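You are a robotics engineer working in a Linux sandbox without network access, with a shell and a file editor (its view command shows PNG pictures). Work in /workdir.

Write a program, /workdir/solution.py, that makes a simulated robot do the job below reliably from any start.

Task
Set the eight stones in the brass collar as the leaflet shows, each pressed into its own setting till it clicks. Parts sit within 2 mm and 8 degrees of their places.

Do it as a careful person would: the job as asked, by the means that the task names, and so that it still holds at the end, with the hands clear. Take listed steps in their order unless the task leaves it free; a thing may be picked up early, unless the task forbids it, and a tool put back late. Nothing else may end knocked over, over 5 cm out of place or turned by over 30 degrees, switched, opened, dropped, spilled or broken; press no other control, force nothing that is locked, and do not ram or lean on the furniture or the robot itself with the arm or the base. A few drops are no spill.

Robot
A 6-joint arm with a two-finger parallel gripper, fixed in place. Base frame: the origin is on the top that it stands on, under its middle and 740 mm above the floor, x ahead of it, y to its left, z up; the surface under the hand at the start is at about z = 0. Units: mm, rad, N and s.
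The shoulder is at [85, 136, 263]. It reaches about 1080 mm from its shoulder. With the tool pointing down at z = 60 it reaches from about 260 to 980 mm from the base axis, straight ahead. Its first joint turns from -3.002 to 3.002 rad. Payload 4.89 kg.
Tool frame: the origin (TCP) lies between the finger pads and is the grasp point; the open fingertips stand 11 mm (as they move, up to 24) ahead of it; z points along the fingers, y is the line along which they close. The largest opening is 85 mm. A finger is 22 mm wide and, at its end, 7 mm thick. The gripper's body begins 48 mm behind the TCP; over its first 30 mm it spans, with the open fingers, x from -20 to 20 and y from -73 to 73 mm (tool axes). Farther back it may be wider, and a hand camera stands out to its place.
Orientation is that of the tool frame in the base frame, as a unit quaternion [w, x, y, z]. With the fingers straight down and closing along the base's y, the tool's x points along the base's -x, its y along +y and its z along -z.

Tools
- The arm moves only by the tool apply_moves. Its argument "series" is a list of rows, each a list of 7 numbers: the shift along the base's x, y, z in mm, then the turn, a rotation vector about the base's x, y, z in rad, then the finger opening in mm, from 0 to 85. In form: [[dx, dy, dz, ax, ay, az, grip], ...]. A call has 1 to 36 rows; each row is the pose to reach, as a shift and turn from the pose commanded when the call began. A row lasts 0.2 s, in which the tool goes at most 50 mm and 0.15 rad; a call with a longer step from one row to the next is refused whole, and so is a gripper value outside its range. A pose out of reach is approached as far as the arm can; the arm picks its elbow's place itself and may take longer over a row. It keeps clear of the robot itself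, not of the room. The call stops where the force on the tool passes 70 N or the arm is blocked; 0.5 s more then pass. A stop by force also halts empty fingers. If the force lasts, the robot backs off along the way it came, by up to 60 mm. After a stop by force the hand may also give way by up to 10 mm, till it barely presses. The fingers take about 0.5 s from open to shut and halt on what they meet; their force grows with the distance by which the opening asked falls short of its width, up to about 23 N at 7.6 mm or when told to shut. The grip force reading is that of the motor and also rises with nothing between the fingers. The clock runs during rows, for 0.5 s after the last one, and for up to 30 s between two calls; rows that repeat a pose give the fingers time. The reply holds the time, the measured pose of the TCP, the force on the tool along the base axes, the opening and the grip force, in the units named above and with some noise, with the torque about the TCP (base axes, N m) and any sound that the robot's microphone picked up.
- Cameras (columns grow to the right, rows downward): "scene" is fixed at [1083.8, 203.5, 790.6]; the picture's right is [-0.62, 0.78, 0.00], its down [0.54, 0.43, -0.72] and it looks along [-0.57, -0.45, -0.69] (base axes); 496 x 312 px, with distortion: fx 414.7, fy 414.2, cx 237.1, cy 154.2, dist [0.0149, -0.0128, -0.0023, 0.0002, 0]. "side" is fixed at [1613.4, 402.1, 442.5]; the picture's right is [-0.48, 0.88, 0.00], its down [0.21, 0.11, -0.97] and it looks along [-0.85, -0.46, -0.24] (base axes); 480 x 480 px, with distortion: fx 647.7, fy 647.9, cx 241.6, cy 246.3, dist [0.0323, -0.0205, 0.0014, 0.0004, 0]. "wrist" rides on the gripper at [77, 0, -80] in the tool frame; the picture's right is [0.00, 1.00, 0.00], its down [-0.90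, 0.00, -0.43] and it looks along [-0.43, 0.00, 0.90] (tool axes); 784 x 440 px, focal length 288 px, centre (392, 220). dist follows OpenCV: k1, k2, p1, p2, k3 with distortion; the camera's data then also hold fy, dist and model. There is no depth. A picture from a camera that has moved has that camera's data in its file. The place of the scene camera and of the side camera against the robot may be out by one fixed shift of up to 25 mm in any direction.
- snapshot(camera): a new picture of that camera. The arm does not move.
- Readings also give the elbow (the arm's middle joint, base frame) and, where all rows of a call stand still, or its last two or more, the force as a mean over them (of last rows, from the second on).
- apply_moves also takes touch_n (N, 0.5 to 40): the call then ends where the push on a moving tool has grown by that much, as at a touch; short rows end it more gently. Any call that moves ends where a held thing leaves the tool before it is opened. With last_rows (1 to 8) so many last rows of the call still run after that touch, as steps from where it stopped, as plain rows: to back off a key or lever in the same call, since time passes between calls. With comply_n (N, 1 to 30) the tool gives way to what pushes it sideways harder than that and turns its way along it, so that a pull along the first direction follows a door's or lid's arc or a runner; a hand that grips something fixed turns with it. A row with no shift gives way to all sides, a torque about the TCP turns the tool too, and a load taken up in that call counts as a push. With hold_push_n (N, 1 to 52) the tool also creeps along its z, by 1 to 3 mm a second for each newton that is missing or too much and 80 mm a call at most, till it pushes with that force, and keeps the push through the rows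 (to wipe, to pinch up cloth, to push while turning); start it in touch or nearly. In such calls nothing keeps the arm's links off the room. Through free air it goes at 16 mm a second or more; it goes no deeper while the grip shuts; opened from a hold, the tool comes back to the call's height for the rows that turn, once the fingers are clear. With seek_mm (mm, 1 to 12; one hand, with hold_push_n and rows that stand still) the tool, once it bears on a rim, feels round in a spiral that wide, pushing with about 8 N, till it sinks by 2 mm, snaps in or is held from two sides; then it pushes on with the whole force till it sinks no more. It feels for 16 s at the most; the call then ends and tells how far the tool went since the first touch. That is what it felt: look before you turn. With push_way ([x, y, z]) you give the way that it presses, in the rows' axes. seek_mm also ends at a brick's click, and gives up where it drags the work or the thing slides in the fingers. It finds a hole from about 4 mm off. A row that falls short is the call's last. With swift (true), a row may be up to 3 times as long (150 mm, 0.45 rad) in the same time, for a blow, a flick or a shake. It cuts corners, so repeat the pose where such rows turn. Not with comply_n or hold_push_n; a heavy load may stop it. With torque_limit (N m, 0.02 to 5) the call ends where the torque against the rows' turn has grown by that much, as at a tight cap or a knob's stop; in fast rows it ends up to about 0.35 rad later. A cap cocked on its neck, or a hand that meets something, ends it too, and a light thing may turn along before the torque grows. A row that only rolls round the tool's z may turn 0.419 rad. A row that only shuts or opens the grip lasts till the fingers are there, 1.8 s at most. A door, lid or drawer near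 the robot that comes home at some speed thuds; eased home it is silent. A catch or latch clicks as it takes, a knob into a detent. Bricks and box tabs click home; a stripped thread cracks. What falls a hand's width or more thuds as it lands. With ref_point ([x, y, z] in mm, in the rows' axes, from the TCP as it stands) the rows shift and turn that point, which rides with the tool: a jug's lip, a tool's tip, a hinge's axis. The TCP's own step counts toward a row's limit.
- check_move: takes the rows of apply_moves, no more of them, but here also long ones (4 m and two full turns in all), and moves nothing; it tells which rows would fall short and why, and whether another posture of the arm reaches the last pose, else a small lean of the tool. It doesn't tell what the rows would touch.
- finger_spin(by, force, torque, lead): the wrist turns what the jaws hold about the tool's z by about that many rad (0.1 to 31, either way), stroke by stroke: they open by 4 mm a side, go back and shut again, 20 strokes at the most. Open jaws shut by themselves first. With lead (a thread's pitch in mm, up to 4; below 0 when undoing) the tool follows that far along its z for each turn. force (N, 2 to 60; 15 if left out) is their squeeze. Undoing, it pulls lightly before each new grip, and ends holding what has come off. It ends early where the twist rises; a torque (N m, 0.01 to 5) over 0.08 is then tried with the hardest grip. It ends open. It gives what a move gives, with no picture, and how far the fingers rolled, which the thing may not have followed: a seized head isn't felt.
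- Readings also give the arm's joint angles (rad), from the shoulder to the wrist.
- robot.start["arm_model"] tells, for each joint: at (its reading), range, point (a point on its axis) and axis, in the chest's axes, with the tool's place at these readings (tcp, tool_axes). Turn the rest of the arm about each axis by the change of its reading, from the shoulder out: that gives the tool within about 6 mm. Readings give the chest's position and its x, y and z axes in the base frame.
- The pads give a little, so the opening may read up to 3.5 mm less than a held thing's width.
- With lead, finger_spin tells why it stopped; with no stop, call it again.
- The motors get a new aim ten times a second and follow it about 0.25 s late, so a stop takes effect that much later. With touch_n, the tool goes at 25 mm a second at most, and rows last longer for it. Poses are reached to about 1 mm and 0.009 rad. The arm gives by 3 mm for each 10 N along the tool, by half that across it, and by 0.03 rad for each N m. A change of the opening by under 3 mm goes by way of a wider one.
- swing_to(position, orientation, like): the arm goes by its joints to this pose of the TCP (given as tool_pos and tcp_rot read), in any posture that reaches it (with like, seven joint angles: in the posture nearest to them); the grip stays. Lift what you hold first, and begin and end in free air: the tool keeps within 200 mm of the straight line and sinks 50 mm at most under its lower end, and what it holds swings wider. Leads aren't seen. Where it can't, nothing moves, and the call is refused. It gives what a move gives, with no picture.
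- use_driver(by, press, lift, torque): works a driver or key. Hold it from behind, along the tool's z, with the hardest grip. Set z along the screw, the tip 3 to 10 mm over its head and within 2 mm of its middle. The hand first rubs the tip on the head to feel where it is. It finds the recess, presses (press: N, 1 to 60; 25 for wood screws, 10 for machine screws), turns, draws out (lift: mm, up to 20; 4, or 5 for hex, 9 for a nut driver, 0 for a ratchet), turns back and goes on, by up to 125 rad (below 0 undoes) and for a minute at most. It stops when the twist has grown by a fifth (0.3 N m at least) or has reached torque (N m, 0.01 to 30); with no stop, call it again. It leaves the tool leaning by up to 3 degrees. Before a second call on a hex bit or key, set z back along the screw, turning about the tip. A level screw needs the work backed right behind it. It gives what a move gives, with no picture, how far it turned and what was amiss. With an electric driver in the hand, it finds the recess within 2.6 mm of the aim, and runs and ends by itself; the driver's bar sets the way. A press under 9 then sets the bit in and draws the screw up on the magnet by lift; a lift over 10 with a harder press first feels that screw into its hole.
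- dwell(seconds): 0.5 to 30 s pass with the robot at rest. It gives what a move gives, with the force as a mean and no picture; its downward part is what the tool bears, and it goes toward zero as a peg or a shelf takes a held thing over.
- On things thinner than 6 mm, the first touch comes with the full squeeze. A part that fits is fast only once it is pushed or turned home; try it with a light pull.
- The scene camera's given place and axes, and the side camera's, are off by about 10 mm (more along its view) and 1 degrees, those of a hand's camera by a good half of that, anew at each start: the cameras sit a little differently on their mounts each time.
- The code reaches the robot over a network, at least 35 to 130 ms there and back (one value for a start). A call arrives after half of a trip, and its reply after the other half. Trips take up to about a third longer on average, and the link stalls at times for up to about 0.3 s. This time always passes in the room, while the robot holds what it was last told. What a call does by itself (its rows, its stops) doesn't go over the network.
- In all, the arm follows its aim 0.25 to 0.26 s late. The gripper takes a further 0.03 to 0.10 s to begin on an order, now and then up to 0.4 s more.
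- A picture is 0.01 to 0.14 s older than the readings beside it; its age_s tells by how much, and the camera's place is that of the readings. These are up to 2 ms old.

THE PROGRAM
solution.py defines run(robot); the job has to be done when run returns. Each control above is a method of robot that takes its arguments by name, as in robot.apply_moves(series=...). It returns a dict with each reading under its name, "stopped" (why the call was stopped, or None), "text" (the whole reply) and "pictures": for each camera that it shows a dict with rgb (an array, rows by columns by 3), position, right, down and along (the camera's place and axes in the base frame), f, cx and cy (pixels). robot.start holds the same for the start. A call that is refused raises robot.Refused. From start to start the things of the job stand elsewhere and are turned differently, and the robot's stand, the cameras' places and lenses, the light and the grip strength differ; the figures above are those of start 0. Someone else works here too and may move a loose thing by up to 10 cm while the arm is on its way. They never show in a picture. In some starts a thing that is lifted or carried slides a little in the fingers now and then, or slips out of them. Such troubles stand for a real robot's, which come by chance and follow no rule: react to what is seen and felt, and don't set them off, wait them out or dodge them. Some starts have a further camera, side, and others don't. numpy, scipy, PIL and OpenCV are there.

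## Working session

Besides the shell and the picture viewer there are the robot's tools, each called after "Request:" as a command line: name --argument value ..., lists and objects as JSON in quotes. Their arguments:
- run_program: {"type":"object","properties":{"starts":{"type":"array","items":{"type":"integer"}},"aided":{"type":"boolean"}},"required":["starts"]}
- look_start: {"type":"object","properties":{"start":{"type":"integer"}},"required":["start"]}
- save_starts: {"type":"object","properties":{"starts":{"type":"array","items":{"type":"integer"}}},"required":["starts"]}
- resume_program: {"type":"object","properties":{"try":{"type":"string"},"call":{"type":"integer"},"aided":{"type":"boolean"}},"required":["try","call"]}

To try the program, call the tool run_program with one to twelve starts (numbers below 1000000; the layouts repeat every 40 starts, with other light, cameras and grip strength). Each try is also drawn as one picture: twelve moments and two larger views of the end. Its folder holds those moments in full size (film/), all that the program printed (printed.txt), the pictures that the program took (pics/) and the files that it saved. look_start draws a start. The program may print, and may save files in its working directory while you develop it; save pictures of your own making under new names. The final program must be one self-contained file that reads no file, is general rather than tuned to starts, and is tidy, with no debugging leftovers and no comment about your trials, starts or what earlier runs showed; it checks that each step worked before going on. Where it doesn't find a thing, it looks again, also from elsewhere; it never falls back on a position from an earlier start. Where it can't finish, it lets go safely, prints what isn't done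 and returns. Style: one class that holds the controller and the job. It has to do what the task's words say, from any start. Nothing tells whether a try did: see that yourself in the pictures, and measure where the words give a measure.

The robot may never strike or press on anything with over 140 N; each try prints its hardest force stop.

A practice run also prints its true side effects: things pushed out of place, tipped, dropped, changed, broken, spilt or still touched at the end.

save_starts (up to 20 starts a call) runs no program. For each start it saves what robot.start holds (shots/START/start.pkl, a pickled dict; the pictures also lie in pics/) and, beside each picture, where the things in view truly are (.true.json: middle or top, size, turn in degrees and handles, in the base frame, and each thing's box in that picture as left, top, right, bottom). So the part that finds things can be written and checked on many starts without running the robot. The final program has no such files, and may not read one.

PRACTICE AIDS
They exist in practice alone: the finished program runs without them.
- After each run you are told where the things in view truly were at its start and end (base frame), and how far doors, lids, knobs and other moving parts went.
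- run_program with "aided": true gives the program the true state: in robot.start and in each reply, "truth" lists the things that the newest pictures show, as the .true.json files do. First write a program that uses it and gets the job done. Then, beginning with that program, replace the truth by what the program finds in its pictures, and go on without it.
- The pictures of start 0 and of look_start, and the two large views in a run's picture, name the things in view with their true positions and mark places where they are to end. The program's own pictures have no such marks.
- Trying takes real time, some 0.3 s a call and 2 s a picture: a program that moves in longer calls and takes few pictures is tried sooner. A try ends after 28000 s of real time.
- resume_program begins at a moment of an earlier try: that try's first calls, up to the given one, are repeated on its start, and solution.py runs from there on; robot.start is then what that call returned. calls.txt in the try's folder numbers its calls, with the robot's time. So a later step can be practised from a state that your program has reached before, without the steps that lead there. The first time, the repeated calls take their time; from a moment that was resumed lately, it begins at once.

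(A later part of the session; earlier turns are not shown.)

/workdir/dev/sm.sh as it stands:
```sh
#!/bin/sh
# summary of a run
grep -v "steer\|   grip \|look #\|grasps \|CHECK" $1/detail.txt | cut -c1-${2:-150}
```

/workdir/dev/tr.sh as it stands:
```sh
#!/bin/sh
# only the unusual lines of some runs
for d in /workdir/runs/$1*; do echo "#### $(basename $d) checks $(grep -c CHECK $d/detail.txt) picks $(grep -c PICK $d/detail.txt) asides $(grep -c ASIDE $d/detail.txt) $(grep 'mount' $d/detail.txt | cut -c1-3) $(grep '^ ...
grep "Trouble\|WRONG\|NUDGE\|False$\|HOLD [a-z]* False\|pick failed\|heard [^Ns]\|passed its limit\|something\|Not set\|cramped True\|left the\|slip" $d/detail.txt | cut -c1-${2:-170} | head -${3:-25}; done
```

Request:
run_program --starts '[85,37,18,39,4,16]' --aided true

```text
start 85: the program ran to its end; ended at 824 s after 949 calls; force stops 0; side effects: none; picture: runs/021_start85/film.png
truly, at the start (base frame, mm): oval turquoise stone middle [197.0, -719.0, 7.0], turned 127.0 degrees; teardrop amber stone middle [10.0, -363.0, 11.0], turned -93.0 degrees; six-sided coral stone middle [277.0, -313.0, 7.0], turned 23.0 degrees; six-sided coral stone middle [409.0, -598.0, 11.0], turned 135.0 degrees; square lapis stone middle [450.0, -844.0, 7.0], turned 126.0 degrees; square lapis stone middle [33.0, -480.0, 7.0], turned 11.0 degrees; round jade stone middle [259.0, -803.0, 7.0], turned -62.0 degrees; round jade stone middle [-60.0, -518.0, 7.0], turned -175.0 degrees; brass collar middle [175.0, -532.0, 17.0], turned 135.0 degrees; stone tray middle [394.0, -612.0, 5.0], turned 155.0 degrees; stone tray middle [-10.0, -316.0, 5.0], turned 151.0 degrees
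truly, at the end (base frame, mm): oval turquoise stone middle [208.0, -499.0, 23.0], turned 136.0 degrees; teardrop amber stone middle [153.0, -549.0, 26.0], turned -107.0 degrees; six-sided coral stone middle [226.0, -534.0, 23.0], turned -165.0 degrees; six-sided coral stone middle [173.0, -482.0, 23.0], turned 77.0 degrees; square lapis stone middle [228.0, -570.0, 23.0], turned 45.0 degrees; square lapis stone middle [137.0, -480.0, 23.0], turned -135.0 degrees; round jade stone middle [108.0, -493.0, 23.0], turned -147.0 degrees; round jade stone middle [216.0, -599.0, 23.0], turned -75.0 degrees; brass collar middle [175.0, -532.0, 17.0], turned 135.0 degrees; stone tray middle [394.0, -612.0, 5.0], turned 155.0 degrees; leaflet middle [32.0, -806.0, 133.0], turned 136.0 degrees; stone tray middle [-10.0, -316.0, 5.0], turned 151.0 degrees
Not set: amber
END t 824.0 clicks 7 looks 124

start 37: the program ran to its end; ended at 425 s after 460 calls; force stops 0; side effects: none; picture: runs/021_start37/film.png
truly, at the start (base frame, mm): oval turquoise stone middle [165.0, -732.0, 11.0], turned 73.0 degrees; teardrop amber stone middle [349.0, -174.0, 7.0], turned -45.0 degrees; six-sided coral stone middle [355.0, -495.0, 7.0], turned 140.0 degrees; six-sided coral stone middle [231.0, -656.0, 7.0], turned 67.0 degrees; square lapis stone middle [158.0, -826.0, 11.0], turned -62.0 degrees; square lapis stone middle [-57.0, -323.0, 7.0], turned 35.0 degrees; round jade stone middle [171.0, -866.0, 11.0], turned 104.0 degrees; round jade stone middle [370.0, -395.0, 7.0], turned 131.0 degrees; leaflet middle [-153.0, -598.0, 133.0], turned 87.0 degrees; brass collar middle [147.0, -500.0, 17.0], turned 90.0 degrees; stone tray middle [172.0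, -793.0, 5.0], turned 107.0 degrees
truly, at the end (base frame, mm): oval turquoise stone middle [195.0, -500.0, 23.0], turned 92.0 degrees; teardrop amber stone middle [238.0, -500.0, 23.0], turned 92.0 degrees; six-sided coral stone middle [182.0, -538.0, 23.0], turned 90.0 degrees; six-sided coral stone middle [182.0, -463.0, 23.0], turned 91.0 degrees; square lapis stone middle [159.0, -565.0, 23.0], turned 0.0 degrees; square lapis stone middle [158.0, -436.0, 23.0], turned -90.0 degrees; round jade stone middle [130.0, -576.0, 23.0], turned 28.0 degrees; round jade stone middle [129.0, -425.0, 23.0], turned 29.0 degrees; brass collar middle [148.0, -501.0, 17.0], turned 90.0 degrees; stone tray middle [160.0, -240.0, 5.0], turned 90.0 degrees; stone tray middle [172.0, -793.0, 5.0], turned 107.0 degrees; leaflet middle [-153.0, -598.0, 133.0], turned 87.0 degrees
All eight stones are set.
END t 424.8 clicks 8 looks 56

start 18: the program ran to its end; ended at 708 s after 761 calls; force stops 0; side effects: none; picture: runs/021_start18/film.png
truly, at the start (base frame, mm): oval turquoise stone middle [-20.0, -824.0, 11.0], turned 8.0 degrees; teardrop amber stone middle [-12.0, -277.0, 7.0], turned 88.0 degrees; six-sided coral stone middle [281.0, -387.0, 7.0], turned -123.0 degrees; six-sided coral stone middle [188.0, -825.0, 7.0], turned 173.0 degrees; square lapis stone middle [164.0, -669.0, 7.0], turned 126.0 degrees; square lapis stone middle [112.0, -343.0, 7.0], turned -123.0 degrees; round jade stone middle [302.0, -541.0, 7.0], turned -58.0 degrees; round jade stone middle [162.0, -358.0, 7.0], turned 168.0 degrees; brass collar middle [98.0, -500.0, 17.0], turned 90.0 degrees; stone tray middle [36.0, -792.0, 5.0], turned 90.0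 degrees
truly, at the end (base frame, mm): oval turquoise stone middle [144.0, -500.0, 23.0], turned 89.0 degrees; teardrop amber stone middle [53.0, -500.0, 26.0], turned 85.0 degrees; six-sided coral stone middle [131.0, -537.0, 23.0], turned 30.0 degrees; six-sided coral stone middle [132.0, -462.0, 23.0], turned -150.0 degrees; square lapis stone middle [108.0, -563.0, 23.0], turned -180.0 degrees; square lapis stone middle [108.0, -435.0, 23.0], turned -90.0 degrees; round jade stone middle [79.0, -424.0, 23.0], turned -152.0 degrees; round jade stone middle [79.0, -575.0, 23.0], turned -111.0 degrees; brass collar middle [98.0, -499.0, 17.0], turned 90.0 degrees; stone tray middle [36.0, -792.0, 5.0], turned 90.0 degrees; leaflet middle [-218.0, -515.0, 133.0], turned 87.0 degrees; stone tray middle [110.0, -240.0, 5.0], turned 90.0 degrees
Not set: amber
END t 708.3 clicks 7 looks 84

start 39: the program ran to its end; ended at 447 s after 466 calls; force stops 0; side effects: none; picture: runs/021_start39/film.png
truly, at the start (base frame, mm): oval turquoise stone middle [646.0, -83.0, 7.0], turned -101.0 degrees; teardrop amber stone middle [311.0, -274.0, 7.0], turned -45.0 degrees; six-sided coral stone middle [271.0, -402.0, 7.0], turned 150.0 degrees; six-sided coral stone middle [749.0, -266.0, 11.0], turned -64.0 degrees; square lapis stone middle [662.0, -430.0, 7.0], turned 160.0 degrees; square lapis stone middle [348.0, -106.0, 7.0], turned 109.0 degrees; round jade stone middle [656.0, -279.0, 11.0], turned -21.0 degrees; round jade stone middle [14.0, -268.0, 7.0], turned -126.0 degrees; stone tray middle [190.0, -290.0, 5.0], turned 180.0 degrees; pack of brass sheet middle [20.0, -660.0, 25.0], turned -177.0 degrees; leaflet middle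 [466.0, -573.0, 133.0], turned 176.0 degrees
truly, at the end (base frame, mm): oval turquoise stone middle [449.0, -256.0, 23.0], turned -179.0 degrees; teardrop amber stone middle [449.0, -213.0, 23.0], turned -179.0 degrees; six-sided coral stone middle [487.0, -269.0, 23.0], turned 120.0 degrees; six-sided coral stone middle [412.0, -269.0, 23.0], turned 180.0 degrees; square lapis stone middle [513.0, -292.0, 23.0], turned -180.0 degrees; square lapis stone middle [385.0, -293.0, 23.0], turned 180.0 degrees; round jade stone middle [525.0, -321.0, 23.0], turned 26.0 degrees; round jade stone middle [374.0, -322.0, 23.0], turned -36.0 degrees; brass collar middle [449.0, -303.0, 17.0], turned -180.0 degrees; leaflet middle [466.0, -573.0, 133.0], turned 176.0 degrees; stone tray middle [190.0, -290.0, 5.0], turned 180.0 degrees; stone tray middle [710.0, -290.0, 5.0], turned 180.0 degrees
All eight stones are set.
END t 446.6 clicks 8 looks 57

start 4: the program ran to its end; ended at 538 s after 599 calls; force stops 0; side effects: none; picture: runs/021_start4/film.png
truly, at the start (base frame, mm): oval turquoise stone middle [-3.0, -647.0, 7.0], turned -159.0 degrees; teardrop amber stone middle [132.0, -354.0, 7.0], turned -23.0 degrees; six-sided coral stone middle [295.0, -473.0, 7.0], turned -178.0 degrees; six-sided coral stone middle [149.0, -641.0, 7.0], turned 156.0 degrees; square lapis stone middle [107.0, -840.0, 11.0], turned 94.0 degrees; square lapis stone middle [238.0, -358.0, 7.0], turned 2.0 degrees; round jade stone middle [-9.0, -774.0, 7.0], turned 168.0 degrees; round jade stone middle [-19.0, -349.0, 7.0], turned 158.0 degrees; brass collar middle [98.0, -500.0, 17.0], turned 90.0 degrees; stone tray middle [110.0, -240.0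, 5.0], turned 90.0 degrees
truly, at the end (base frame, mm): oval turquoise stone middle [143.0, -500.0, 23.0], turned 90.0 degrees; teardrop amber stone middle [186.0, -500.0, 23.0], turned 89.0 degrees; six-sided coral stone middle [131.0, -537.0, 23.0], turned 88.0 degrees; six-sided coral stone middle [131.0, -462.0, 23.0], turned 149.0 degrees; square lapis stone middle [107.0, -564.0, 23.0], turned 90.0 degrees; square lapis stone middle [107.0, -435.0, 23.0], turned -90.0 degrees; round jade stone middle [78.0, -575.0, 23.0], turned -94.0 degrees; round jade stone middle [78.0, -424.0, 23.0], turned 38.0 degrees; brass collar middle [97.0, -499.0, 17.0], turned 90.0 degrees; leaflet middle [-185.0, -451.0, 133.0], turned 98.0 degrees; stone tray middle [110.0, -240.0, 5.0], turned 90.0 degrees; stone tray middle [136.0, -785.0, 5.0], turned 69.0 degrees
All eight stones are set.
END t 538.0 clicks 8 looks 68

start 16: the program ran to its end; ended at 410 s after 439 calls; force stops 0; side effects: none; picture: runs/021_start16/film.png
truly, at the start (base frame, mm): oval turquoise stone middle [632.0, -286.0, 7.0], turned 158.0 degrees; teardrop amber stone middle [344.0, -69.0, 11.0], turned -140.0 degrees; six-sided coral stone middle [601.0, -163.0, 7.0], turned 82.0 degrees; six-sided coral stone middle [750.0, -452.0, 11.0], turned 73.0 degrees; square lapis stone middle [557.0, -512.0, 7.0], turned 87.0 degrees; square lapis stone middle [265.0, -237.0, 7.0], turned 3.0 degrees; round jade stone middle [454.0, -464.0, 7.0], turned 73.0 degrees; round jade stone middle [525.0, -74.0, 7.0], turned -85.0 degrees; leaflet middle [249.0, -468.0, 133.0], turned 134.0 degrees; pack of brass sheet middle [-99.0, -198.0, 25.0], turned 138.0 degrees
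truly, at the end (base frame, mm): oval turquoise stone middle [491.0, -215.0, 23.0], turned 135.0 degrees; teardrop amber stone middle [522.0, -185.0, 23.0], turned 135.0 degrees; six-sided coral stone middle [509.0, -250.0, 23.0], turned -165.0 degrees; six-sided coral stone middle [456.0, -198.0, 23.0], turned 135.0 degrees; square lapis stone middle [421.0, -195.0, 23.0], turned 45.0 degrees; square lapis stone middle [511.0, -286.0, 23.0], turned 135.0 degrees; round jade stone middle [392.0, -208.0, 23.0], turned -18.0 degrees; round jade stone middle [499.0, -314.0, 23.0], turned 16.0 degrees; brass collar middle [459.0, -248.0, 17.0], turned 135.0 degrees; leaflet middle [249.0, -468.0, 133.0], turned 134.0 degrees; stone tray middle [276.0, -42.0, 5.0], turned 128.0 degrees; stone tray middle [732.0, -392.0, 5.0], turned 102.0 degrees
All eight stones are set.
END t 409.5 clicks 8 looks 52
```

```bash
cd /workdir; sh dev/tr.sh 021; sh dev/sm.sh runs/021_start18 | sed -n 1,110p
```

```text
#### 021_start16 checks 0 picks 10 asides 0 10  ] 215.0 [
   t=129.3 heard None stop stopped in row 9: the held thing left the tool; the commande z 70.1 F [0.1, -0.5, -0.4] op 13.0
Trouble: stopped in row 9: the held thing left the tool
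   t=273.1 heard None stop stopped in row 8: the held thing left the tool; the commande z 67.9 F [-0.2, -0.4, -0.1] op 8.8
Trouble: stopped in row 8: the held thing left the tool
#### 021_start18 checks 16 picks 22 asides 15 10  ] 215.0 [
Not set: amber
#### 021_start37 checks 1 picks 11 asides 3 10  ] 215.0 [
      HOLD amber False moved [ 3.65 -0.02  0.  ] turn 1.2 q 0.53
   t=305.5 heard pop stop  z 44.8 F [-0.1, 0.4, 0.9] op 29.6
      HOLD jade False moved [0.22 0.09 0.  ] turn -0.1 q 0.35
#### 021_start39 checks 2 picks 11 asides 3 10  ] 215.0 [
   t=125.6 heard pop stop  z 44.8 F [-0.4, 0.4, 1.0] op 31.1
      HOLD lapis False moved [-1.77  0.29 -0.  ] turn 0.2 q 0.77
Trouble: the arm fell short of its aim
#### 021_start4 checks 3 picks 16 asides 8 10  ] 215.0 [
#### 021_start85 checks 0 picks 25 asides 17 10  ] 215.0 [
   t=121.2 heard None stop stopped in row 21: the held thing left the tool; the command z 67.0 F [0.2, -0.1, 0.0] op 9.3
Trouble: stopped in row 21: the held thing left the tool
   t=815.2 heard pop stop  z 43.7 F [0.5, 0.0, -0.5] op 27.4
Not set: amber
10 mount [2.16 0.55 5.52] [-3.05 -2.07 -3.12] collar [97.8 -500.4 16.8 yaw -90.0 tilt 0.0]
leaflet [-124.2 -516.4 0.4 yaw -91.5 tilt 0.0] 215.0 [16.0 -222.0 0.0 yaw -1.5 tilt 0.0] [('turquoise', [-23.0, -826.0], 0.83), ('coral', [187.0, -826
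== t=43.0 turquoise clicks 0
      MEASURE turquoise tilt 2 q 0.93 0.4s
      refit turquoise n=2 [-19.8 -824.2 4.0 yaw 9.5 tilt 0.0] q 0.89 (free z 4.1 tilt 2 q 0.91) | err [ 0.2 -0.2 -0.5] tilt 0
      refit turquoise n=3 [-19.8 -824.2 4.0 yaw 9.4 tilt 0.0] q 0.79 (free z 4.1 tilt 2 q 0.84) | err [ 0.2 -0.2 -0.5] tilt 0
   t=57.6 PICK cost 6.8 ready True cramped False lean 0 tilt 0
   t=66.5 held [-0.2   0.   29.49] op 29.8 width 29.6
      HOLD turquoise True moved [ 0.72  0.31 -0.  ] turn 1.2 q 0.82
      collar [97.7 -500.4 16.8 yaw -90.0 tilt 0.0] moved [[-0.2, 0.0], [-0.1, -0.0], [-0.2, -0.0]]
   t=79.5 heard snap stop  z 46.4 F [0.0, 0.6, 3.1] op 29.8
== t=82.0 amber clicks 1
      MEASURE amber tilt 1 q 0.89 0.6s
      refit amber n=2 [-12.0 -277.7 -0.0 yaw -92.6 tilt 0.0] q 0.81 (free z -1.4 tilt 1 q 0.89) | err [-0.  -0.7 -0.5] tilt 0
      refit amber n=3 [-12.0 -277.6 -0.0 yaw -93.5 tilt 0.0] q 0.84 (free z -0.7 tilt 2 q 0.81) | err [-0.  -0.6 -0.5] tilt 0
   t=94.9 PICK cost 20.0 ready False cramped False lean 34 tilt 0
   t=102.8 held [-10.96   1.33  28.14] op 22.6 width 22.8
   t=102.8 ASIDE
   t=108.3 heard None stop stopped in row 5: the force on the tool changed by as much a z 48.4 F [0.2, 0.1, -0.3] op 22.6
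      aside lean 34
== t=110.9 amber clicks 1
      MEASURE amber tilt 1 q 0.96 0.7s
      WAY [19.2] [tilt 3 z 20.2 q [0.62 0.93 0.91]] [tilt 175 z 17.0 q [0.69 0.86 0.84]]
      refit amber n=2 [51.7 -500.0 19.2 yaw -94.7 tilt 0.0] q 0.84 (free z 21.2 tilt 1 q 0.96) | err [-0.3 -0.  -0.3] tilt 0
      refit amber n=3 [51.8 -500.0 19.2 yaw -96.1 tilt 0.0] q 0.79 (free z 20.0 tilt 2 q 0.73) | err [-0.2  0.  -0.3] tilt 0
   t=126.0 PICK cost 12.9 ready False cramped False lean 9 tilt 0
   t=136.6 held [ 7.12  0.   27.86] op 21.9 width 21.7
   t=136.6 ASIDE
   t=140.8 heard None stop stopped in row 6: the force on the tool changed by as much a z 47.8 F [0.2, -0.2, -0.2] op 21.9
      aside lean 9
== t=143.4 amber clicks 1
      MEASURE amber tilt 4 q 0.92 0.6s
      refit amber n=2 [52.0 -499.6 19.2 yaw -93.9 tilt 0.0] q 0.92 (free z 19.6 tilt 4 q 0.92) | err [-0.  -0.6 -0.3] tilt 0
      refit amber n=3 [52.0 -499.7 19.2 yaw -94.9 tilt 0.0] q 0.73 (free z 19.5 tilt 3 q 0.74) | err [-0.  -0.7 -0.3] tilt 0
   t=154.9 PICK cost 12.9 ready False cramped False lean 9 tilt 0
   t=162.3 held [ 6.92  0.   27.81] op 21.5 width 21.7
   t=162.3 ASIDE
   t=166.5 heard None stop stopped in row 6: the force on the tool changed by as much a z 47.7 F [0.4, 0.6, 0.4] op 21.5
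      aside lean 9
== t=169.1 amber clicks 1
      MEASURE amber tilt 5 q 0.94 0.6s
      refit amber n=2 [54.1 -501.0 19.2 yaw -93.7 tilt 0.0] q 0.84 (free z 19.4 tilt 5 q 0.94) | err [ 0.1  0.  -0.3] tilt 0
      refit amber n=3 [54.0 -501.0 19.2 yaw -94.4 tilt 0.0] q 0.73 (free z 19.4 tilt 5 q 0.69) | err [ 0.   0.  -0.3] tilt 0
   t=180.6 PICK cost 12.9 ready False cramped False lean 9 tilt 0
   t=188.7 held [ 7.68  0.   27.94] op 21.6 width 21.7
   t=188.7 ASIDE
   t=192.8 heard None stop stopped in row 6: the force on the tool changed by as much a z 47.8 F [0.1, -0.5, 0.7] op 21.6
      aside lean 9
== t=195.4 amber clicks 1
      MEASURE amber tilt 4 q 0.99 0.6s
      refit amber n=2 [53.3 -500.8 19.2 yaw -93.9 tilt 0.0] q 0.90 (free z 19.2 tilt 4 q 0.98) | err [-0.7 -0.8 -0.3] tilt 0
      refit amber n=3 [53.4 -500.9 19.2 yaw -94.8 tilt 0.0] q 0.76 (free z 19.2 tilt 3 q 0.73) | err [-0.6 -0.9 -0.3] tilt 0
   t=206.7 PICK cost 12.9 ready False cramped False lean 9 tilt 0
   t=214.6 held [ 7.97  0.   27.77] op 21.7 width 21.7
   t=214.6 ASIDE
   t=218.8 heard None stop stopped in row 6: the force on the tool changed by as much a z 47.9 F [0.2, -0.2, 0.3] op 21.7
      aside lean 9
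== t=221.4 amber clicks 1
      MEASURE amber tilt 4 q 0.98 0.6s
      refit amber n=2 [52.7 -499.9 19.2 yaw -93.7 tilt 0.0] q 0.91 (free z 19.5 tilt 4 q 0.98) | err [-0.3  0.1 -0.3] tilt 0
      refit amber n=3 [52.7 -500.0 19.2 yaw -94.3 tilt 0.0] q 0.68 (free z 19.4 tilt 4 q 0.63) | err [-0.3 -0.  -0.3] tilt 0
   t=231.6 PICK cost 12.9 ready False cramped False lean 9 tilt 0
   t=238.7 held [ 7.41  0.   27.8 ] op 21.4 width 21.7
   t=238.7 ASIDE
   t=242.9 heard None stop stopped in row 6: the force on the tool changed by as much a z 47.3 F [-0.7, -1.0, 0.9] op 21.4
      aside lean 8
== t=245.5 amber clicks 1
      MEASURE amber tilt 4 q 0.97 0.6s
      refit amber n=2 [52.4 -500.9 19.2 yaw -93.9 tilt 0.0] q 0.90 (free z 19.3 tilt 4 q 0.96) | err [-0.6 -0.9 -0.3] tilt 0
      refit amber n=3 [52.5 -501.0 19.2 yaw -94.4 tilt 0.0] q 0.72 (free z 19.3 tilt 4 q 0.73) | err [-0.5 -1.  -0.3] tilt 0
   t=256.8 PICK cost 12.9 ready False cramped False lean 9 tilt 0
   t=265.6 held [ 7.63  0.   27.88] op 21.9 width 21.7
   t=265.6 ASIDE
   t=269.8 heard None stop stopped in row 6: the force on the tool changed by as much a z 47.9 F [0.2, -1.1, -0.3] op 21.9
      aside lean 9
== t=272.4 amber clicks 1
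      MEASURE amber tilt 4 q 0.97 0.6s
      refit amber n=2 [53.5 -500.7 19.2 yaw -93.7 tilt 0.0] q 0.90 (free z 19.3 tilt 4 q 0.96) | err [-0.5  0.3 -0.3] tilt 0
      refit amber n=3 [53.5 -500.8 19.2 yaw -93.9 tilt 0.0] q 0.63 (free z 19.3 tilt 4 q 0.68) | err [-0.5  0.2 -0.3] tilt 0
   t=284.0 PICK cost 12.9 ready False cramped False lean 9 tilt 0
   t=293.6 held [ 7.77  0.   28.26] op 21.6 width 21.7
   t=293.6 ASIDE
   t=297.9 heard None stop stopped in row 6: the force on the tool changed by as much a z 47.4 F [-0.6, -0.6, 0.9] op 21.6
      aside lean 9
== t=300.5 amber clicks 1
      MEASURE amber tilt 4 q 0.91 0.7s
      refit amber n=2 [52.8 -500.7 19.2 yaw -94.1 tilt 0.0] q 0.88 (free z 19.5 tilt 4 q 0.92) | err [-0.2  0.3 -0.3] tilt 0
      refit amber n=3 [52.8 -500.9 19.2 yaw -94.9 tilt 0.0] q 0.78 (free z 19.5 tilt 4 q 0.73) | err [-0.2  0.1 -0.3] tilt 0
   t=312.0 PICK cost 12.9 ready False cramped False lean 9 tilt 0
   t=321.6 held [ 8.3  -0.   27.94] op 21.5 width 21.7
   t=321.6 ASIDE
   t=325.8 heard None stop stopped in row 5: the force on the tool changed by as much a z 48.0 F [0.3, -0.1, 0.4] op 21.5
      aside lean 9
== t=328.4 amber clicks 1
      MEASURE amber tilt 4 q 0.96 0.6s
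      refit amber n=2 [52.9 -500.6 19.2 yaw -93.9 tilt 0.0] q 0.88 (free z 19.2 tilt 4 q 0.94) | err [-0.1 -0.6 -0.3] tilt 0
      refit amber n=3 [52.9 -500.6 19.2 yaw -94.2 tilt 0.0] q 0.70 (free z 19.2 tilt 4 q 0.70) | err [-0.1 -0.6 -0.3] tilt 0
   t=338.7 PICK cost 12.9 ready False cramped False lean 9 tilt 0
   t=345.8 held [ 7.59 -0.   28.1 ] op 21.6 width 21.7
   t=345.8 ASIDE
   t=349.9 heard None stop stopped in row 5: the force on the tool changed by as much a z 48.1 F [0.1, 0.3, -0.4] op 21.6
      aside lean 8
== t=352.5 amber clicks 1
      MEASURE amber tilt 3 q 0.90 0.7s
      refit amber n=2 [53.3 -500.3 19.2 yaw -93.6 tilt 0.0] q 0.91 (free z 19.5 tilt 4 q 0.90) | err [ 0.3 -0.3 -0.3] tilt 0
      refit amber n=3 [53.3 -500.3 19.2 yaw -94.2 tilt 0.0] q 0.77 (free z 19.4 tilt 3 q 0.76) | err [ 0.3 -0.3 -0.3] tilt 0
   t=362.7 PICK cost 12.9 ready False cramped False lean 9 tilt 0
   t=372.8 held [ 7.86  0.   27.87] op 21.4 width 21.7
   t=372.8 ASIDE
   t=376.9 heard None stop stopped in row 5: the force on the tool changed by as much a z 47.6 F [-0.5, -0.8, -0.1] op 21.4
```

```bash
cd /workdir; sh dev/sm.sh runs/021_start85 | sed -n 1,75p; sh dev/sm.sh runs/021_start85 | grep "PICK\|==" | tail -32
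```

```text
10 mount [ 4.55 -1.4   2.99] [-3.41 -4.97  2.87] collar [174.8 -532.3 16.7 yaw -45.0 tilt 0.0]
leaflet [94.0 -737.3 0.3 yaw -43.5 tilt 0.0] 215.0 [88.0 -202.0 0.0 yaw 1.5 tilt 0.0] [('lapis', [448.0, -844.0], 0.38), ('jade', [258.0, -805.0], 0.5
== t=36.2 turquoise clicks 0
      MEASURE turquoise tilt 2 q 0.99 0.3s
      refit turquoise n=2 [196.6 -719.5 -0.0 yaw 125.9 tilt 0.0] q 0.99 (free z -0.4 tilt 2 q 0.99) | err [-0.4 -0.5 -0.5] tilt 0
      refit turquoise n=3 [196.7 -719.4 -0.0 yaw 126.3 tilt 0.0] q 0.94 (free z -0.4 tilt 1 q 0.99) | err [-0.3 -0.4 -0.5] tilt 0
   t=45.6 PICK cost 0.0 ready True cramped False lean 0 tilt 0
   t=53.4 held [ 0.41  0.   27.88] op 30.2 width 29.6
      HOLD turquoise True moved [ 0.01  0.17 -0.  ] turn -0.6 q 0.87
      collar [174.6 -532.3 16.7 yaw -45.0 tilt 0.0] moved [[-0.2, -0.0], [-0.2, -0.0], [-0.2, -0.0]]
   t=64.7 heard snap stop  z 44.1 F [-0.5, 1.3, 1.6] op 30.2
== t=67.2 amber clicks 1
      MEASURE amber tilt 1 q 0.99 0.7s
      refit amber n=2 [9.6 -363.4 4.0 yaw 88.2 tilt 0.0] q 0.93 (free z 2.5 tilt 1 q 0.99) | err [-0.4 -0.4 -0.5] tilt 0
      refit amber n=3 [9.6 -363.4 4.0 yaw 88.7 tilt 0.0] q 0.81 (free z 2.6 tilt 1 q 0.97) | err [-0.4 -0.4 -0.5] tilt 0
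   t=76.0 PICK cost 14.7 ready False cramped False lean 26 tilt 0
   t=85.8 held [-7.74  0.   29.58] op 21.6 width 21.7
   t=85.8 ASIDE
   t=91.4 heard None stop stopped in row 6: the force on the tool changed by as much a z 49.2 F [0.7, -0.4, -0.3] op 21.6
      aside lean 26
== t=93.9 amber clicks 1
      MEASURE amber tilt 1 q 0.80 0.7s
      refit amber n=2 [145.2 -564.7 19.2 yaw 87.8 tilt 0.0] q 0.71 (free z 20.7 tilt 2 q 0.80) | err [-0.8 -0.7 -0.3] tilt 0
      refit amber n=3 [145.4 -564.7 19.2 yaw 87.7 tilt 0.0] q 0.66 (free z 19.7 tilt 3 q 0.66) | err [-0.6 -0.7 -0.3] tilt 0
   t=106.0 PICK cost 0.0 ready True cramped False lean 0 tilt 0
   t=115.5 held [-3.3   0.   28.12] op 21.5 width 21.7
   t=121.2 heard None stop stopped in row 21: the held thing left the tool; the command z 67.0 F [0.2, -0.1, 0.0] op 9.3
Trouble: stopped in row 21: the held thing left the tool
== t=122.0 amber clicks 1
      MEASURE amber tilt 3 q 0.54 tilt 143 q 0.53 3.3s
      WAY [19.2] [tilt 1 z 21.7 q [0.38 0.64 0.6 ]] [tilt 178 z 19.3 q [0.59 0.6  0.66]] [tilt 146 z 15.8 q [0.7  0.41 0.27]] [tilt 37 z 16.0 q [0.7  
      refit amber n=2 [176.4 -536.5 33.6 yaw 70.3 tilt 178.6] q 0.62 (free z 20.3 tilt 179 q 0.62) | err [-1.6 -0.4  1.1] tilt 180
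      refit amber n=3 [177.2 -536.4 32.0 yaw 69.9 tilt 176.1] q 0.52 (free z 18.7 tilt 176 q 0.52) | err [-0.9 -0.9 -0.5] tilt 180
   t=138.5 PICK cost 60.6 ready False cramped False lean 41 tilt 176
   t=145.2 held [ 5.28  0.   15.96] op 28.1 width 27.6
   t=145.2 ASIDE
   t=152.0 heard None stop stopped in row 6: the force on the tool changed by as much a z 41.8 F [2.0, -0.3, 1.3] op 27.4
      aside lean 55
== t=154.5 amber clicks 1
      MEASURE amber tilt 4 q 0.88 0.7s
      WAY [19.2] [tilt 3 z 21.6 q [0.82 0.88 0.7 ]] [tilt 176 z 19.5 q [0.68 0.93 0.81]]
      refit amber n=2 [146.9 -548.6 33.3 yaw 63.9 tilt 175.9] q 0.94 (free z 19.9 tilt 176 q 0.94) | err [-0.9 -0.   0.8] tilt 180
      refit amber n=3 [147.1 -548.8 32.4 yaw 65.2 tilt 176.7] q 0.58 (free z 19.1 tilt 177 q 0.58) | err [-0.8 -0.2 -0.1] tilt 180
   t=167.8 PICK cost 60.7 ready False cramped False lean 41 tilt 177
   t=176.5 held [ 4.48  0.   16.09] op 28.0 width 27.6
   t=176.5 ASIDE
   t=183.6 heard None stop stopped in row 6: the force on the tool changed by as much a z 41.8 F [0.3, -0.1, 0.9] op 28.0
      aside lean 54
== t=186.2 amber clicks 1
      MEASURE amber tilt 1 q 0.80 0.6s
      WAY [19.2] [tilt 1 z 21.8 q [0.73 0.81 0.72]] [tilt 176 z 19.3 q [0.78 0.88 0.81]]
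      refit amber n=2 [141.3 -547.3 32.9 yaw 89.1 tilt 176.2] q 0.88 (free z 19.5 tilt 176 q 0.88) | err [-0.6 -0.7  0.4] tilt 180
      refit amber n=3 [141.3 -547.4 32.4 yaw 89.3 tilt 176.7] q 0.76 (free z 19.1 tilt 177 q 0.76) | err [-0.5 -0.7 -0.1] tilt 180
   t=198.9 PICK cost 60.6 ready False cramped False lean 41 tilt 177
   t=206.5 held [ 5.95  0.   15.08] op 28.0 width 27.6
   t=206.5 ASIDE
   t=213.1 heard None stop stopped in row 6: the force on the tool changed by as much a z 41.7 F [0.3, -0.7, 0.2] op 28.0
      aside lean 54
== t=215.6 amber clicks 1
      MEASURE amber tilt 3 q 0.84 0.6s
      WAY [19.2] [tilt 3 z 21.9 q [0.8  0.87 0.73]] [tilt 176 z 19.7 q [0.74 0.97 0.9 ]]
      refit amber n=2 [147.9 -548.6 33.2 yaw 64.5 tilt 176.1] q 0.90 (free z 19.9 tilt 176 q 0.90) | err [-0.8 -0.   0.7] tilt 180
      refit amber n=3 [148.0 -548.7 32.5 yaw 65.8 tilt 176.5] q 0.66 (free z 19.2 tilt 176 q 0.66) | err [-0.8 -0.1  0. ] tilt 180
   t=229.2 PICK cost 60.8 ready False cramped False lean 41 tilt 176
   t=238.7 held [ 5.04  0.   14.94] op 28.0 width 27.6
   t=238.7 ASIDE
   t=245.7 heard None stop stopped in row 6: the force on the tool changed by as much a z 41.7 F [0.1, -0.1, 0.8] op 28.0
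      aside lean 54
== t=248.2 amber clicks 1
      MEASURE amber tilt 2 q 0.81 0.7s
      WAY [19.2] [tilt 2 z 21.9 q [0.77 0.83 0.72]] [tilt 176 z 19.4 q [0.81 0.9  0.87]]
      refit amber n=2 [141.5 -545.9 32.7 yaw 85.9 tilt 175.9] q 0.83 (free z 19.3 tilt 176 q 0.83) | err [-0.2 -0.2  0.2] tilt 180
      refit amber n=3 [141.7 -545.7 32.6 yaw 86.1 tilt 176.8] q 0.79 (free z 19.3 tilt 177 q 0.79) | err [-0.2 -0.1  0.2] tilt 180
   t=261.2 PICK cost 60.5 ready False cramped False lean 41 tilt 177
   t=270.4 held [ 5.7   0.   15.15] op 27.8 width 27.6
== t=310.5 amber clicks 1
   t=323.4 PICK cost 60.6 ready False cramped False lean 41 tilt 177
== t=342.3 amber clicks 1
   t=355.1 PICK cost 60.4 ready False cramped False lean 41 tilt 177
== t=370.9 amber clicks 1
   t=383.8 PICK cost 60.4 ready False cramped False lean 41 tilt 177
== t=400.1 amber clicks 1
   t=413.4 PICK cost 60.5 ready False cramped False lean 41 tilt 177
== t=430.3 amber clicks 1
   t=443.1 PICK cost 60.6 ready False cramped False lean 41 tilt 176
== t=460.4 amber clicks 1
   t=473.8 PICK cost 60.4 ready False cramped False lean 41 tilt 177
== t=491.7 amber clicks 1
   t=504.7 PICK cost 60.5 ready False cramped False lean 41 tilt 177
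== t=520.7 coral clicks 1
   t=531.4 PICK cost 0.1 ready True cramped False lean 0 tilt 0
== t=563.8 coral clicks 2
   t=570.6 PICK cost 0.1 ready True cramped False lean 0 tilt 0
== t=594.0 lapis clicks 3
   t=604.1 PICK cost 12.9 ready False cramped False lean 9 tilt 0
== t=618.2 lapis clicks 3
   t=633.2 PICK cost 1.9 ready True cramped False lean 0 tilt 0
== t=656.0 lapis clicks 4
   t=669.2 PICK cost 12.9 ready False cramped False lean 9 tilt 0
== t=687.8 lapis clicks 4
   t=701.3 PICK cost 0.2 ready True cramped False lean 0 tilt 0
== t=722.6 jade clicks 5
   t=731.7 PICK cost 0.1 ready True cramped False lean 0 tilt 0
== t=753.5 jade clicks 6
   t=764.6 PICK cost 14.7 ready False cramped False lean 26 tilt 0
== t=783.8 jade clicks 6
   t=794.4 PICK cost 0.1 ready True cramped False lean 0 tilt 0
```

```bash
cd /workdir; grep "PICK\|^==\|aside lean\|HOLD" runs/021_start4/detail.txt | cut -c1-110; grep -B14 -A12 "fell short" runs/021_start39/detail.txt | cut -c1-230; grep -h CHECK runs/021_start{18,37,39,4}/detail.txt | cut -c1-200
```

```text
== t=41.6 turquoise clicks 0
   t=62.8 PICK cost 0.0 ready True cramped False lean 0 tilt 0
      HOLD turquoise True moved [-0.45  0.12 -0.  ] turn -0.4 q 0.71
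== t=92.1 amber clicks 1
   t=102.3 PICK cost 0.0 ready True cramped False lean 0 tilt 0
      HOLD amber True moved [-0.06 -0.08 -0.  ] turn 0.5 q 0.78
== t=125.8 coral clicks 2
   t=133.9 PICK cost 0.1 ready True cramped False lean 0 tilt 0
      HOLD coral True moved [-0.34 -0.3  -0.  ] turn -1.7 q 0.70
== t=169.3 coral clicks 3
   t=176.2 PICK cost 1.9 ready True cramped False lean 0 tilt 0
      HOLD coral True moved [-0.04 -0.19  0.  ] turn -0.5 q 0.58
== t=199.1 lapis clicks 4
   t=207.2 PICK cost 0.2 ready True cramped False lean 0 tilt 0
      HOLD lapis True moved [ 1.21  0.08 -0.  ] turn 0.2 q 0.79
      HOLD lapis True moved [-0.02  0.   -0.  ] turn -0.0 q 0.79
== t=236.2 lapis clicks 5
   t=250.6 PICK cost 3.7 ready True cramped False lean 0 tilt 0
      HOLD lapis True moved [-0.31  0.24 -0.  ] turn 0.5 q 0.91
== t=275.0 jade clicks 6
   t=286.4 PICK cost 15.6 ready False cramped False lean 34 tilt 0
      aside lean 34
== t=301.6 jade clicks 6
   t=310.2 PICK cost 12.9 ready False cramped False lean 9 tilt 0
      aside lean 9
== t=326.1 jade clicks 6
   t=334.7 PICK cost 12.9 ready False cramped False lean 9 tilt 0
      aside lean 8
== t=348.8 jade clicks 6
   t=357.1 PICK cost 12.9 ready False cramped False lean 9 tilt 0
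      aside lean 8
== t=371.9 jade clicks 6
   t=380.6 PICK cost 12.9 ready False cramped False lean 9 tilt 0
      aside lean 9
== t=398.7 jade clicks 6
   t=407.1 PICK cost 12.9 ready False cramped False lean 9 tilt 0
      aside lean 8
== t=422.9 jade clicks 6
   t=431.4 PICK cost 12.9 ready False cramped False lean 9 tilt 0
      aside lean 8
== t=445.9 jade clicks 6
   t=454.4 PICK cost 12.9 ready False cramped False lean 9 tilt 0
      aside lean 8
== t=470.2 jade clicks 6
   t=478.8 PICK cost 0.1 ready True cramped False lean 0 tilt 0
      HOLD jade True moved [-0.16 -0.04 -0.  ] turn 0.1 q 0.75
== t=500.8 jade clicks 7
   t=510.8 PICK cost 0.1 ready True cramped False lean 0 tilt 0
      HOLD jade True moved [-0.36  0.07  0.  ] turn -0.3 q 0.81
      HOLD jade True moved [-0.36  0.1   0.  ] turn 0.0 q 0.69
      collar [449.3 -302.4 16.4 yaw -0.2 tilt 0.0] moved [[0.6, -0.0], [0.5, -0.1], [0.5, 0.0]]
        steer off [-0.73  0.02  5.65] aim [-0.23 -0.16  5.5 ] F [-0.5 -0.5 -0.4]
        steer off [0.27 0.22 4.55] aim [ 0.13 -0.17  4.5 ] F [-0.3 -0.1 -0.4]
        steer off [-0.63 -0.28  3.45] aim [-0.   -0.27  3.5 ] F [0.3 0.4 0. ]
        steer off [-0.63 -0.18  3.45] aim [ 0.31 -0.13  2.5 ] F [-0.4 -0.4 -0.5]
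        steer off [0.07 0.82 2.25] aim [ 0.63 -0.04  1.5 ] F [ 1.  -0.3  2. ]
        steer off [0.17 0.92 1.35] aim [ 0.59 -0.45  0.5 ] F [ 0.1  0.3 -0.4]
   t=357.4 heard snap stop  z 44.8 F [0.4, -0.3, 0.4] op 18.2
        steer off [0.17 0.32 0.15] aim [ 0.59 -0.45 -0.5 ] F [ 0.4 -0.3  0.4]
        grip 27.6 -> 27.1 z 45.4 F [-0.59 -0.4   1.36]
== t=360.0 jade clicks 7
    look #46 t=364.6 look_at/inspect tool [  74.35 -276.8    87.24]
        CHECK would fall short: row 1, 2, 3, 4 (row 1: the arm would meet the robot's body; short by 4.0 mm and 0.017 rad; another posture of the arm reaches the last pose)
Trouble: the arm fell short of its aim
== t=366.9 jade clicks 7
    look #47 t=371.0 look_at/<genexpr> tool [ 287.63 -323.72  298.77]
    look #48 t=374.5 look_at/<genexpr> tool [ 659.36 -321.64  293.83]
    look #49 t=379.4 look_at/inspect tool [  61.16 -331.97   75.12]
    look #50 t=385.6 look_at/look_aslant tool [  91.33 -322.81   77.75]
      MEASURE jade tilt 1 q 0.97 0.1s
      refit jade n=2 [13.4 -268.1 0.0 yaw 0.3 tilt 0.0] q 0.98 (free z 0.3 tilt 1 q 0.97) | err [-0.6 -0.1 -0.5] tilt 0
      grasps 16 best cost 15.8 ready False open 8.0 lean 34 0.6s
        CHECK would fall short: row 3, 4, 5 (row 3: the arm would meet the robot's body; short by 9.0 mm and 0.035 rad; no clear posture reaches the last pose from here; it does with the tool turned by [0.192, -0.105, -0.14] rad a
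    look #51 t=389.9 approach/set_stone tool [  18.44 -272.54   52.94]
      refit jade n=3 [13.5 -268.1 0.0 yaw 7.1 tilt 0.0] q 0.97 (free z 0.1 tilt 1 q 0.97) | err [-0.5 -0.1 -0.5] tilt 0
      grasps 15 best cost 15.7 ready False open 8.0 lean 34 0.6s
        CHECK would fall short: row 18, 19, 20, 21, 22, 23, 24, 25, 26, 27, 28, 29, 30, 31, 32, 33 (row 18: the arm would meet the robot's body; short by 2.0 mm and 0.14 rad; no clear posture reaches 
        CHECK would fall short: row 4, 5, 6, 7 (row 4: the arm would meet the robot's body; short by 11.0 mm and 0.052 rad; no clear posture reaches the last pose from here; it does with the tool turn
        CHECK would fall short: row 4 (row 4: the arm would meet the robot's body; short by 3.0 mm and 0.017 rad; no clear posture reaches the last pose from here; it does with the tool turned by [-0.
        CHECK would fall short: row 5, 6 (row 5: the arm would meet the robot's body; short by 6.0 mm and 0.052 rad; no clear posture reaches the last pose from here; it does with the tool turned by [
        CHECK would fall short: row 6 (row 6: the arm would meet the robot's body; short by 16.0 mm and 0.122 rad; no clear posture reaches the last pose from here; it does with the tool turned by [0.
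        CHECK would fall short: row 5, 6 (row 5: the arm would meet the robot's body; short by 5.0 mm and 0.035 rad; no clear posture reaches the last pose from here; it does with the tool turned by [
        CHECK would fall short: row 4, 5 (row 4: the arm would meet the robot's body; short by 6.0 mm and 0.052 rad; no clear posture reaches the last pose from here; it does with the tool turned by [
        CHECK would fall short: row 5, 6 (row 5: the arm would meet the robot's body; short by 7.0 mm and 0.052 rad; no clear posture reaches the last pose from here; it does with the tool turned by [
        CHECK would fall short: row 5, 6 (row 5: the arm would meet the robot's body; short by 5.0 mm and 0.035 rad; no clear posture reaches the last pose from here; it does with the tool turned by [
        CHECK would fall short: row 5, 6 (row 5: the arm would meet the robot's body; short by 5.0 mm and 0.035 rad; no clear posture reaches the last pose from here; it does with the tool turned by [
        CHECK would fall short: row 4, 5 (row 4: the arm would meet the robot's body; short by 6.0 mm and 0.052 rad; no clear posture reaches the last pose from here; it does with the tool turned by [
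        CHECK would fall short: row 4, 5 (row 4: the arm would meet the robot's body; short by 4.0 mm and 0.035 rad; no clear posture reaches the last pose from here; it does with the tool turned by [
        CHECK would fall short: row 5, 6 (row 5: the arm would meet the robot's body; short by 4.0 mm and 0.035 rad; no clear posture reaches the last pose from here; it does with the tool turned by [
        CHECK would fall short: row 5, 6 (row 5: the arm would meet the robot's body; short by 7.0 mm and 0.07 rad; no clear posture reaches the last pose from here; it does with the tool turned by [0
        CHECK would fall short: row 5, 6 (row 5: the arm would meet the robot's body; short by 3.0 mm and 0.035 rad; no clear posture reaches the last pose from here; it does with the tool turned by [
        CHECK would fall short: row 4, 5 (row 4: the arm would meet the robot's body; short by 6.0 mm and 0.052 rad; no clear posture reaches the last pose from here; it does with the tool turned by [
        CHECK would fall short: row 10, 11 (row 10: the arm would meet the robot's body; short by 4.0 mm and 0.017 rad; no clear posture reaches the last pose from here; it does with the tool turned b
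        CHECK would fall short: row 1, 2, 3, 4 (row 1: the arm would meet the robot's body; short by 4.0 mm and 0.017 rad; another posture of the arm reaches the last pose)
        CHECK would fall short: row 3, 4, 5 (row 3: the arm would meet the robot's body; short by 9.0 mm and 0.035 rad; no clear posture reaches the last pose from here; it does with the tool turned b
        CHECK would fall short: row 4 (row 4: the arm would meet the robot's body; short by 3.0 mm and 0.017 rad; no clear posture reaches the last pose from here; it does with the tool turned by [-0.
        CHECK would fall short: row 10, 11 (row 10: the arm would meet the robot's body; short by 11.0 mm and 0.07 rad; no clear posture reaches the last pose from here; it does with the tool turned b
        CHECK would fall short: row 3 (row 3: the arm would meet the robot's body; short by 6.0 mm and 0.0 rad; no clear posture reaches the last pose from here; it does with the tool turned by [-0.12
```

```bash
cd /workdir; cat dev/x_flip.py; grep "PICK\|^==\|aside lean\|held \[\|refit.*n=2" runs/018_start7/detail.txt | cut -c1-150 | head -90; sed -n '/t=167.8 PICK/,/t=186.2/p' runs/021_start85/detail.txt | cut -c1-160
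```

```text
class Flip(Dbg):
    """turns one stone of each kind face down on the neck form before the job goes on"""
    invert = False; seen = ()
    def twin(self, s): return SimpleNamespace(**{**vars(s), 'pose': s.pose @ frame((0, 0, 13.1), (0, np.pi, 0))}) if self.invert else s
    def grasps(self, s): return super().grasps(self.twin(s))
    def pick(self, s, g): return super().pick(self.twin(s), g)
    def set_stone(self, kind):
        if kind not in self.seen:
            self.seen += (kind,)
            for k in range(4):
                print('== FLIP', kind, k)
                s = self.locate(kind)
                if tilt_of(s.pose) > 2.8: break
                self.invert = k > 0
                try: self.pick(s, self.approach(s))
                finally: self.invert = False
                self.put_aside()
                self.spots = [p for p in self.spots if p.kind != kind or p is self.spots[-1]]
        super().set_stone(kind)
    def missing(self):
        return [k for k in STONES if not any(s.done for s in self.settings if s.kind == k)]
CLASS[0] = Flip
== FLIP turquoise 0
      refit turquoise n=2 [571.3 -315.6 0.0 yaw 135.2 tilt 0.0] q 0.93 (free z 0.8 tilt 0 q 0.93) | err [ 0.3  0.4 -0.5] tilt 0
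   t=46.4 PICK cost 3.5 ready True cramped False lean 0 tilt 0
   t=55.0 held [ 7.32  0.   27.52] op 30.1 width 29.6
      aside lean 0
== FLIP turquoise 1
      refit turquoise n=2 [356.1 -351.4 19.2 yaw 135.1 tilt 0.0] q 0.94 (free z 20.4 tilt 1 q 0.97) | err [ 0.1 -0.4 -0.3] tilt 0
   t=74.9 PICK cost 65.6 ready False cramped False lean 41 tilt 180
   t=85.7 held [ 6.81  0.   16.22] op 40.0 width 39.7
      aside lean 49
== FLIP turquoise 2
      refit turquoise n=2 [372.5 -368.8 32.8 yaw -49.0 tilt 179.3] q 0.87 (free z 19.5 tilt 179 q 0.87) | err [0.6 0.2 0.3] tilt 180
== t=104.6 turquoise clicks 0
      refit turquoise n=2 [372.5 -368.7 32.8 yaw -49.1 tilt 179.5] q 0.87 (free z 19.5 tilt 180 q 0.87) | err [0.5 0.3 0.3] tilt 180
   t=114.3 PICK cost 66.1 ready False cramped False lean 41 tilt 179
== t=119.4 turquoise clicks 0
      refit turquoise n=2 [372.7 -368.8 32.4 yaw -49.8 tilt 178.7] q 0.87 (free z 19.1 tilt 179 q 0.87) | err [ 0.8  0.1 -0.1] tilt 180
   t=135.4 PICK cost 65.5 ready False cramped False lean 41 tilt 180
   t=143.5 held [ 5.64 -0.   14.95] op 40.3 width 39.7
      aside lean 48
== t=153.2 turquoise clicks 0
      refit turquoise n=2 [351.1 -347.0 34.4 yaw -113.9 tilt 90.3] q 0.69 (free z 19.4 tilt 90 q 0.69) | err [ 1.2 -0.4  0.3] tilt 90
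   t=166.9 PICK cost 21.4 ready False cramped False lean 42 tilt 90
   t=173.8 held [ 4.63  0.   21.17] op 40.1 width 39.7
      aside lean 49
== t=183.1 turquoise clicks 0
      refit turquoise n=2 [357.6 -351.1 19.2 yaw -10.8 tilt 0.0] q 0.89 (free z 19.3 tilt 1 q 0.90) | err [ 0.6 -0.1 -0.3] tilt 0
   t=203.0 PICK cost 0.0 ready True cramped False lean 0 tilt 0
   t=210.4 held [-0.01  0.   27.19] op 29.9 width 29.6
== FLIP amber 0
      refit amber n=2 [248.7 -231.7 0.0 yaw 51.7 tilt 0.0] q 0.98 (free z 1.1 tilt 1 q 0.99) | err [ 0.7  0.3 -0.5] tilt 0
   t=247.8 PICK cost 0.0 ready True cramped False lean 0 tilt 0
   t=257.2 held [-3.56  0.   28.2 ] op 21.6 width 21.7
      aside lean 0
== FLIP amber 1
      refit amber n=2 [355.8 -350.2 19.2 yaw 51.1 tilt 0.0] q 0.94 (free z 18.8 tilt 3 q 0.92) | err [-0.2 -0.2 -0.3] tilt 0
   t=277.3 PICK cost 59.3 ready False cramped False lean 41 tilt 180
   t=286.5 held [ 5.26  0.   15.99] op 28.2 width 27.6
      aside lean 49
== FLIP amber 2
      refit amber n=2 [342.5 -342.6 32.0 yaw 135.2 tilt 178.7] q 0.86 (free z 18.7 tilt 179 q 0.86) | err [ 0.4 -0.5 -0.5] tilt 180
== t=309.1 amber clicks 1
      refit amber n=2 [342.5 -342.4 31.9 yaw 135.7 tilt 178.3] q 0.88 (free z 18.6 tilt 178 q 0.88) | err [ 0.4 -0.4 -0.6] tilt 180
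   t=322.7 PICK cost 59.8 ready False cramped False lean 41 tilt 178
   t=330.4 held [ 5.47  0.   15.65] op 27.9 width 27.6
      aside lean 50
== t=340.0 amber clicks 1
      refit amber n=2 [373.9 -350.2 21.6 yaw 9.3 tilt 0.0] q 0.82 (free z 21.5 tilt 5 q 0.79) | err [ 0.9 -0.2  2.1] tilt 180 WRONG
   t=363.4 PICK cost 0.0 ready True cramped False lean 0 tilt 0
   t=373.5 held [-3.77  0.   27.45] op 21.6 width 21.7
      aside lean 0
== t=399.0 amber clicks 1
      refit amber n=2 [356.3 -350.4 33.0 yaw 134.1 tilt 178.9] q 0.86 (free z 19.7 tilt 179 q 0.86) | err [ 0.4 -0.5  0.5] tilt 180
   t=410.5 PICK cost 60.1 ready False cramped False lean 41 tilt 178
   t=421.3 held [ 6.54 -0.   16.5 ] op 28.1 width 27.6
      aside lean 50
== t=430.6 amber clicks 1
      refit amber n=2 [355.4 -333.2 32.8 yaw 117.7 tilt 177.8] q 0.92 (free z 19.5 tilt 178 q 0.92) | err [ 0.6 -0.4  0.3] tilt 180
   t=443.2 PICK cost 61.3 ready False cramped False lean 41 tilt 177
   t=454.6 held [ 7.62  0.16 17.01] op 27.3 width 27.2
      aside lean 51
== t=463.7 amber clicks 1
      refit amber n=2 [368.4 -360.6 19.2 yaw -25.1 tilt 0.0] q 0.97 (free z 20.1 tilt 1 q 0.98) | err [ 0.4 -0.6 -0.3] tilt 0
   t=479.1 PICK cost 0.0 ready True cramped False lean 0 tilt 0
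   t=487.7 held [-4.36 -0.   27.97] op 21.5 width 21.7
== t=512.9 amber clicks 1
      refit amber n=2 [449.9 -257.6 20.2 yaw -43.5 tilt 0.0] q 0.44 (free z 19.9 tilt 1 q 0.41) | err [-0.1 -0.6  2.7] tilt 0
   t=527.6 PICK cost 0.0 ready True cramped False lean 0 tilt 0
   t=537.8 held [-3.84 -0.   28.63] op 21.8 width 21.7
== FLIP coral 0
      refit coral n=2 [467.3 -125.7 0.0 yaw 22.4 tilt 0.0] q 0.96 (free z 1.1 tilt 1 q 0.97) | err [ 0.3  0.3 -0.5] tilt 0
   t=559.1 PICK cost 0.1 ready True cramped False lean 0 tilt 0
   t=568.5 held [-0.09  0.   28.24] op 24.0 width 23.6
      aside lean 0
== FLIP coral 1
      refit coral n=2 [356.6 -348.8 19.2 yaw 22.5 tilt 0.0] q 0.84 (free z 20.3 tilt 2 q 0.90) | err [ 0.6  0.2 -0.3] tilt 0
   t=587.6 PICK cost 60.8 ready False cramped False lean 41 tilt 180
   t=598.4 held [ 5.58  0.   15.97] op 27.4 width 27.3
      aside lean 48
== FLIP coral 2
      refit coral n=2 [350.1 -348.0 32.5 yaw -97.0 tilt 91.5] q 0.76 (free z 20.5 tilt 92 q 0.76) | err [0.5 0.2 1.3] tilt 90
   t=620.7 PICK cost 18.6 ready False cramped False lean 41 tilt 88
   t=628.2 held [ 5.96  0.   22.93] op 27.4 width 27.3
      aside lean 47
== FLIP coral 3
      refit coral n=2 [357.7 -348.2 31.8 yaw -99.0 tilt 177.0] q 0.78 (free z 18.4 tilt 177 q 0.78) | err [ 0.5  0.1 -0.7] tilt 180
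== t=648.4 coral clicks 2
      refit coral n=2 [357.7 -348.1 32.1 yaw -98.3 tilt 177.4] q 0.72 (free z 18.8 tilt 177 q 0.72) | err [ 0.5  0.2 -0.4] tilt 180
   t=659.7 PICK cost 61.1 ready False cramped False lean 41 tilt 179
   t=669.1 held [ 4.91 -0.   16.48] op 27.6 width 27.3
   t=167.8 PICK cost 60.7 ready False cramped False lean 41 tilt 177
        grip 24.1 -> 28.0 z 47.5 F [ 0.2  -0.15  0.02]
        grip 16.0 -> 28.0 z 47.4 F [-0.03  0.01 -0.02]
   t=176.5 held [ 4.48  0.   16.09] op 28.0 width 27.6
   t=176.5 ASIDE
   t=183.6 heard None stop stopped in row 6: the force on the tool changed by as much a z 41.8 F [0.3, -0.1, 0.9] op 28.0
        grip 38.0 -> 37.6 z 41.9 F [ 0.1  -0.01  0.21]
      aside lean 54
== t=186.2 amber clicks 1
```

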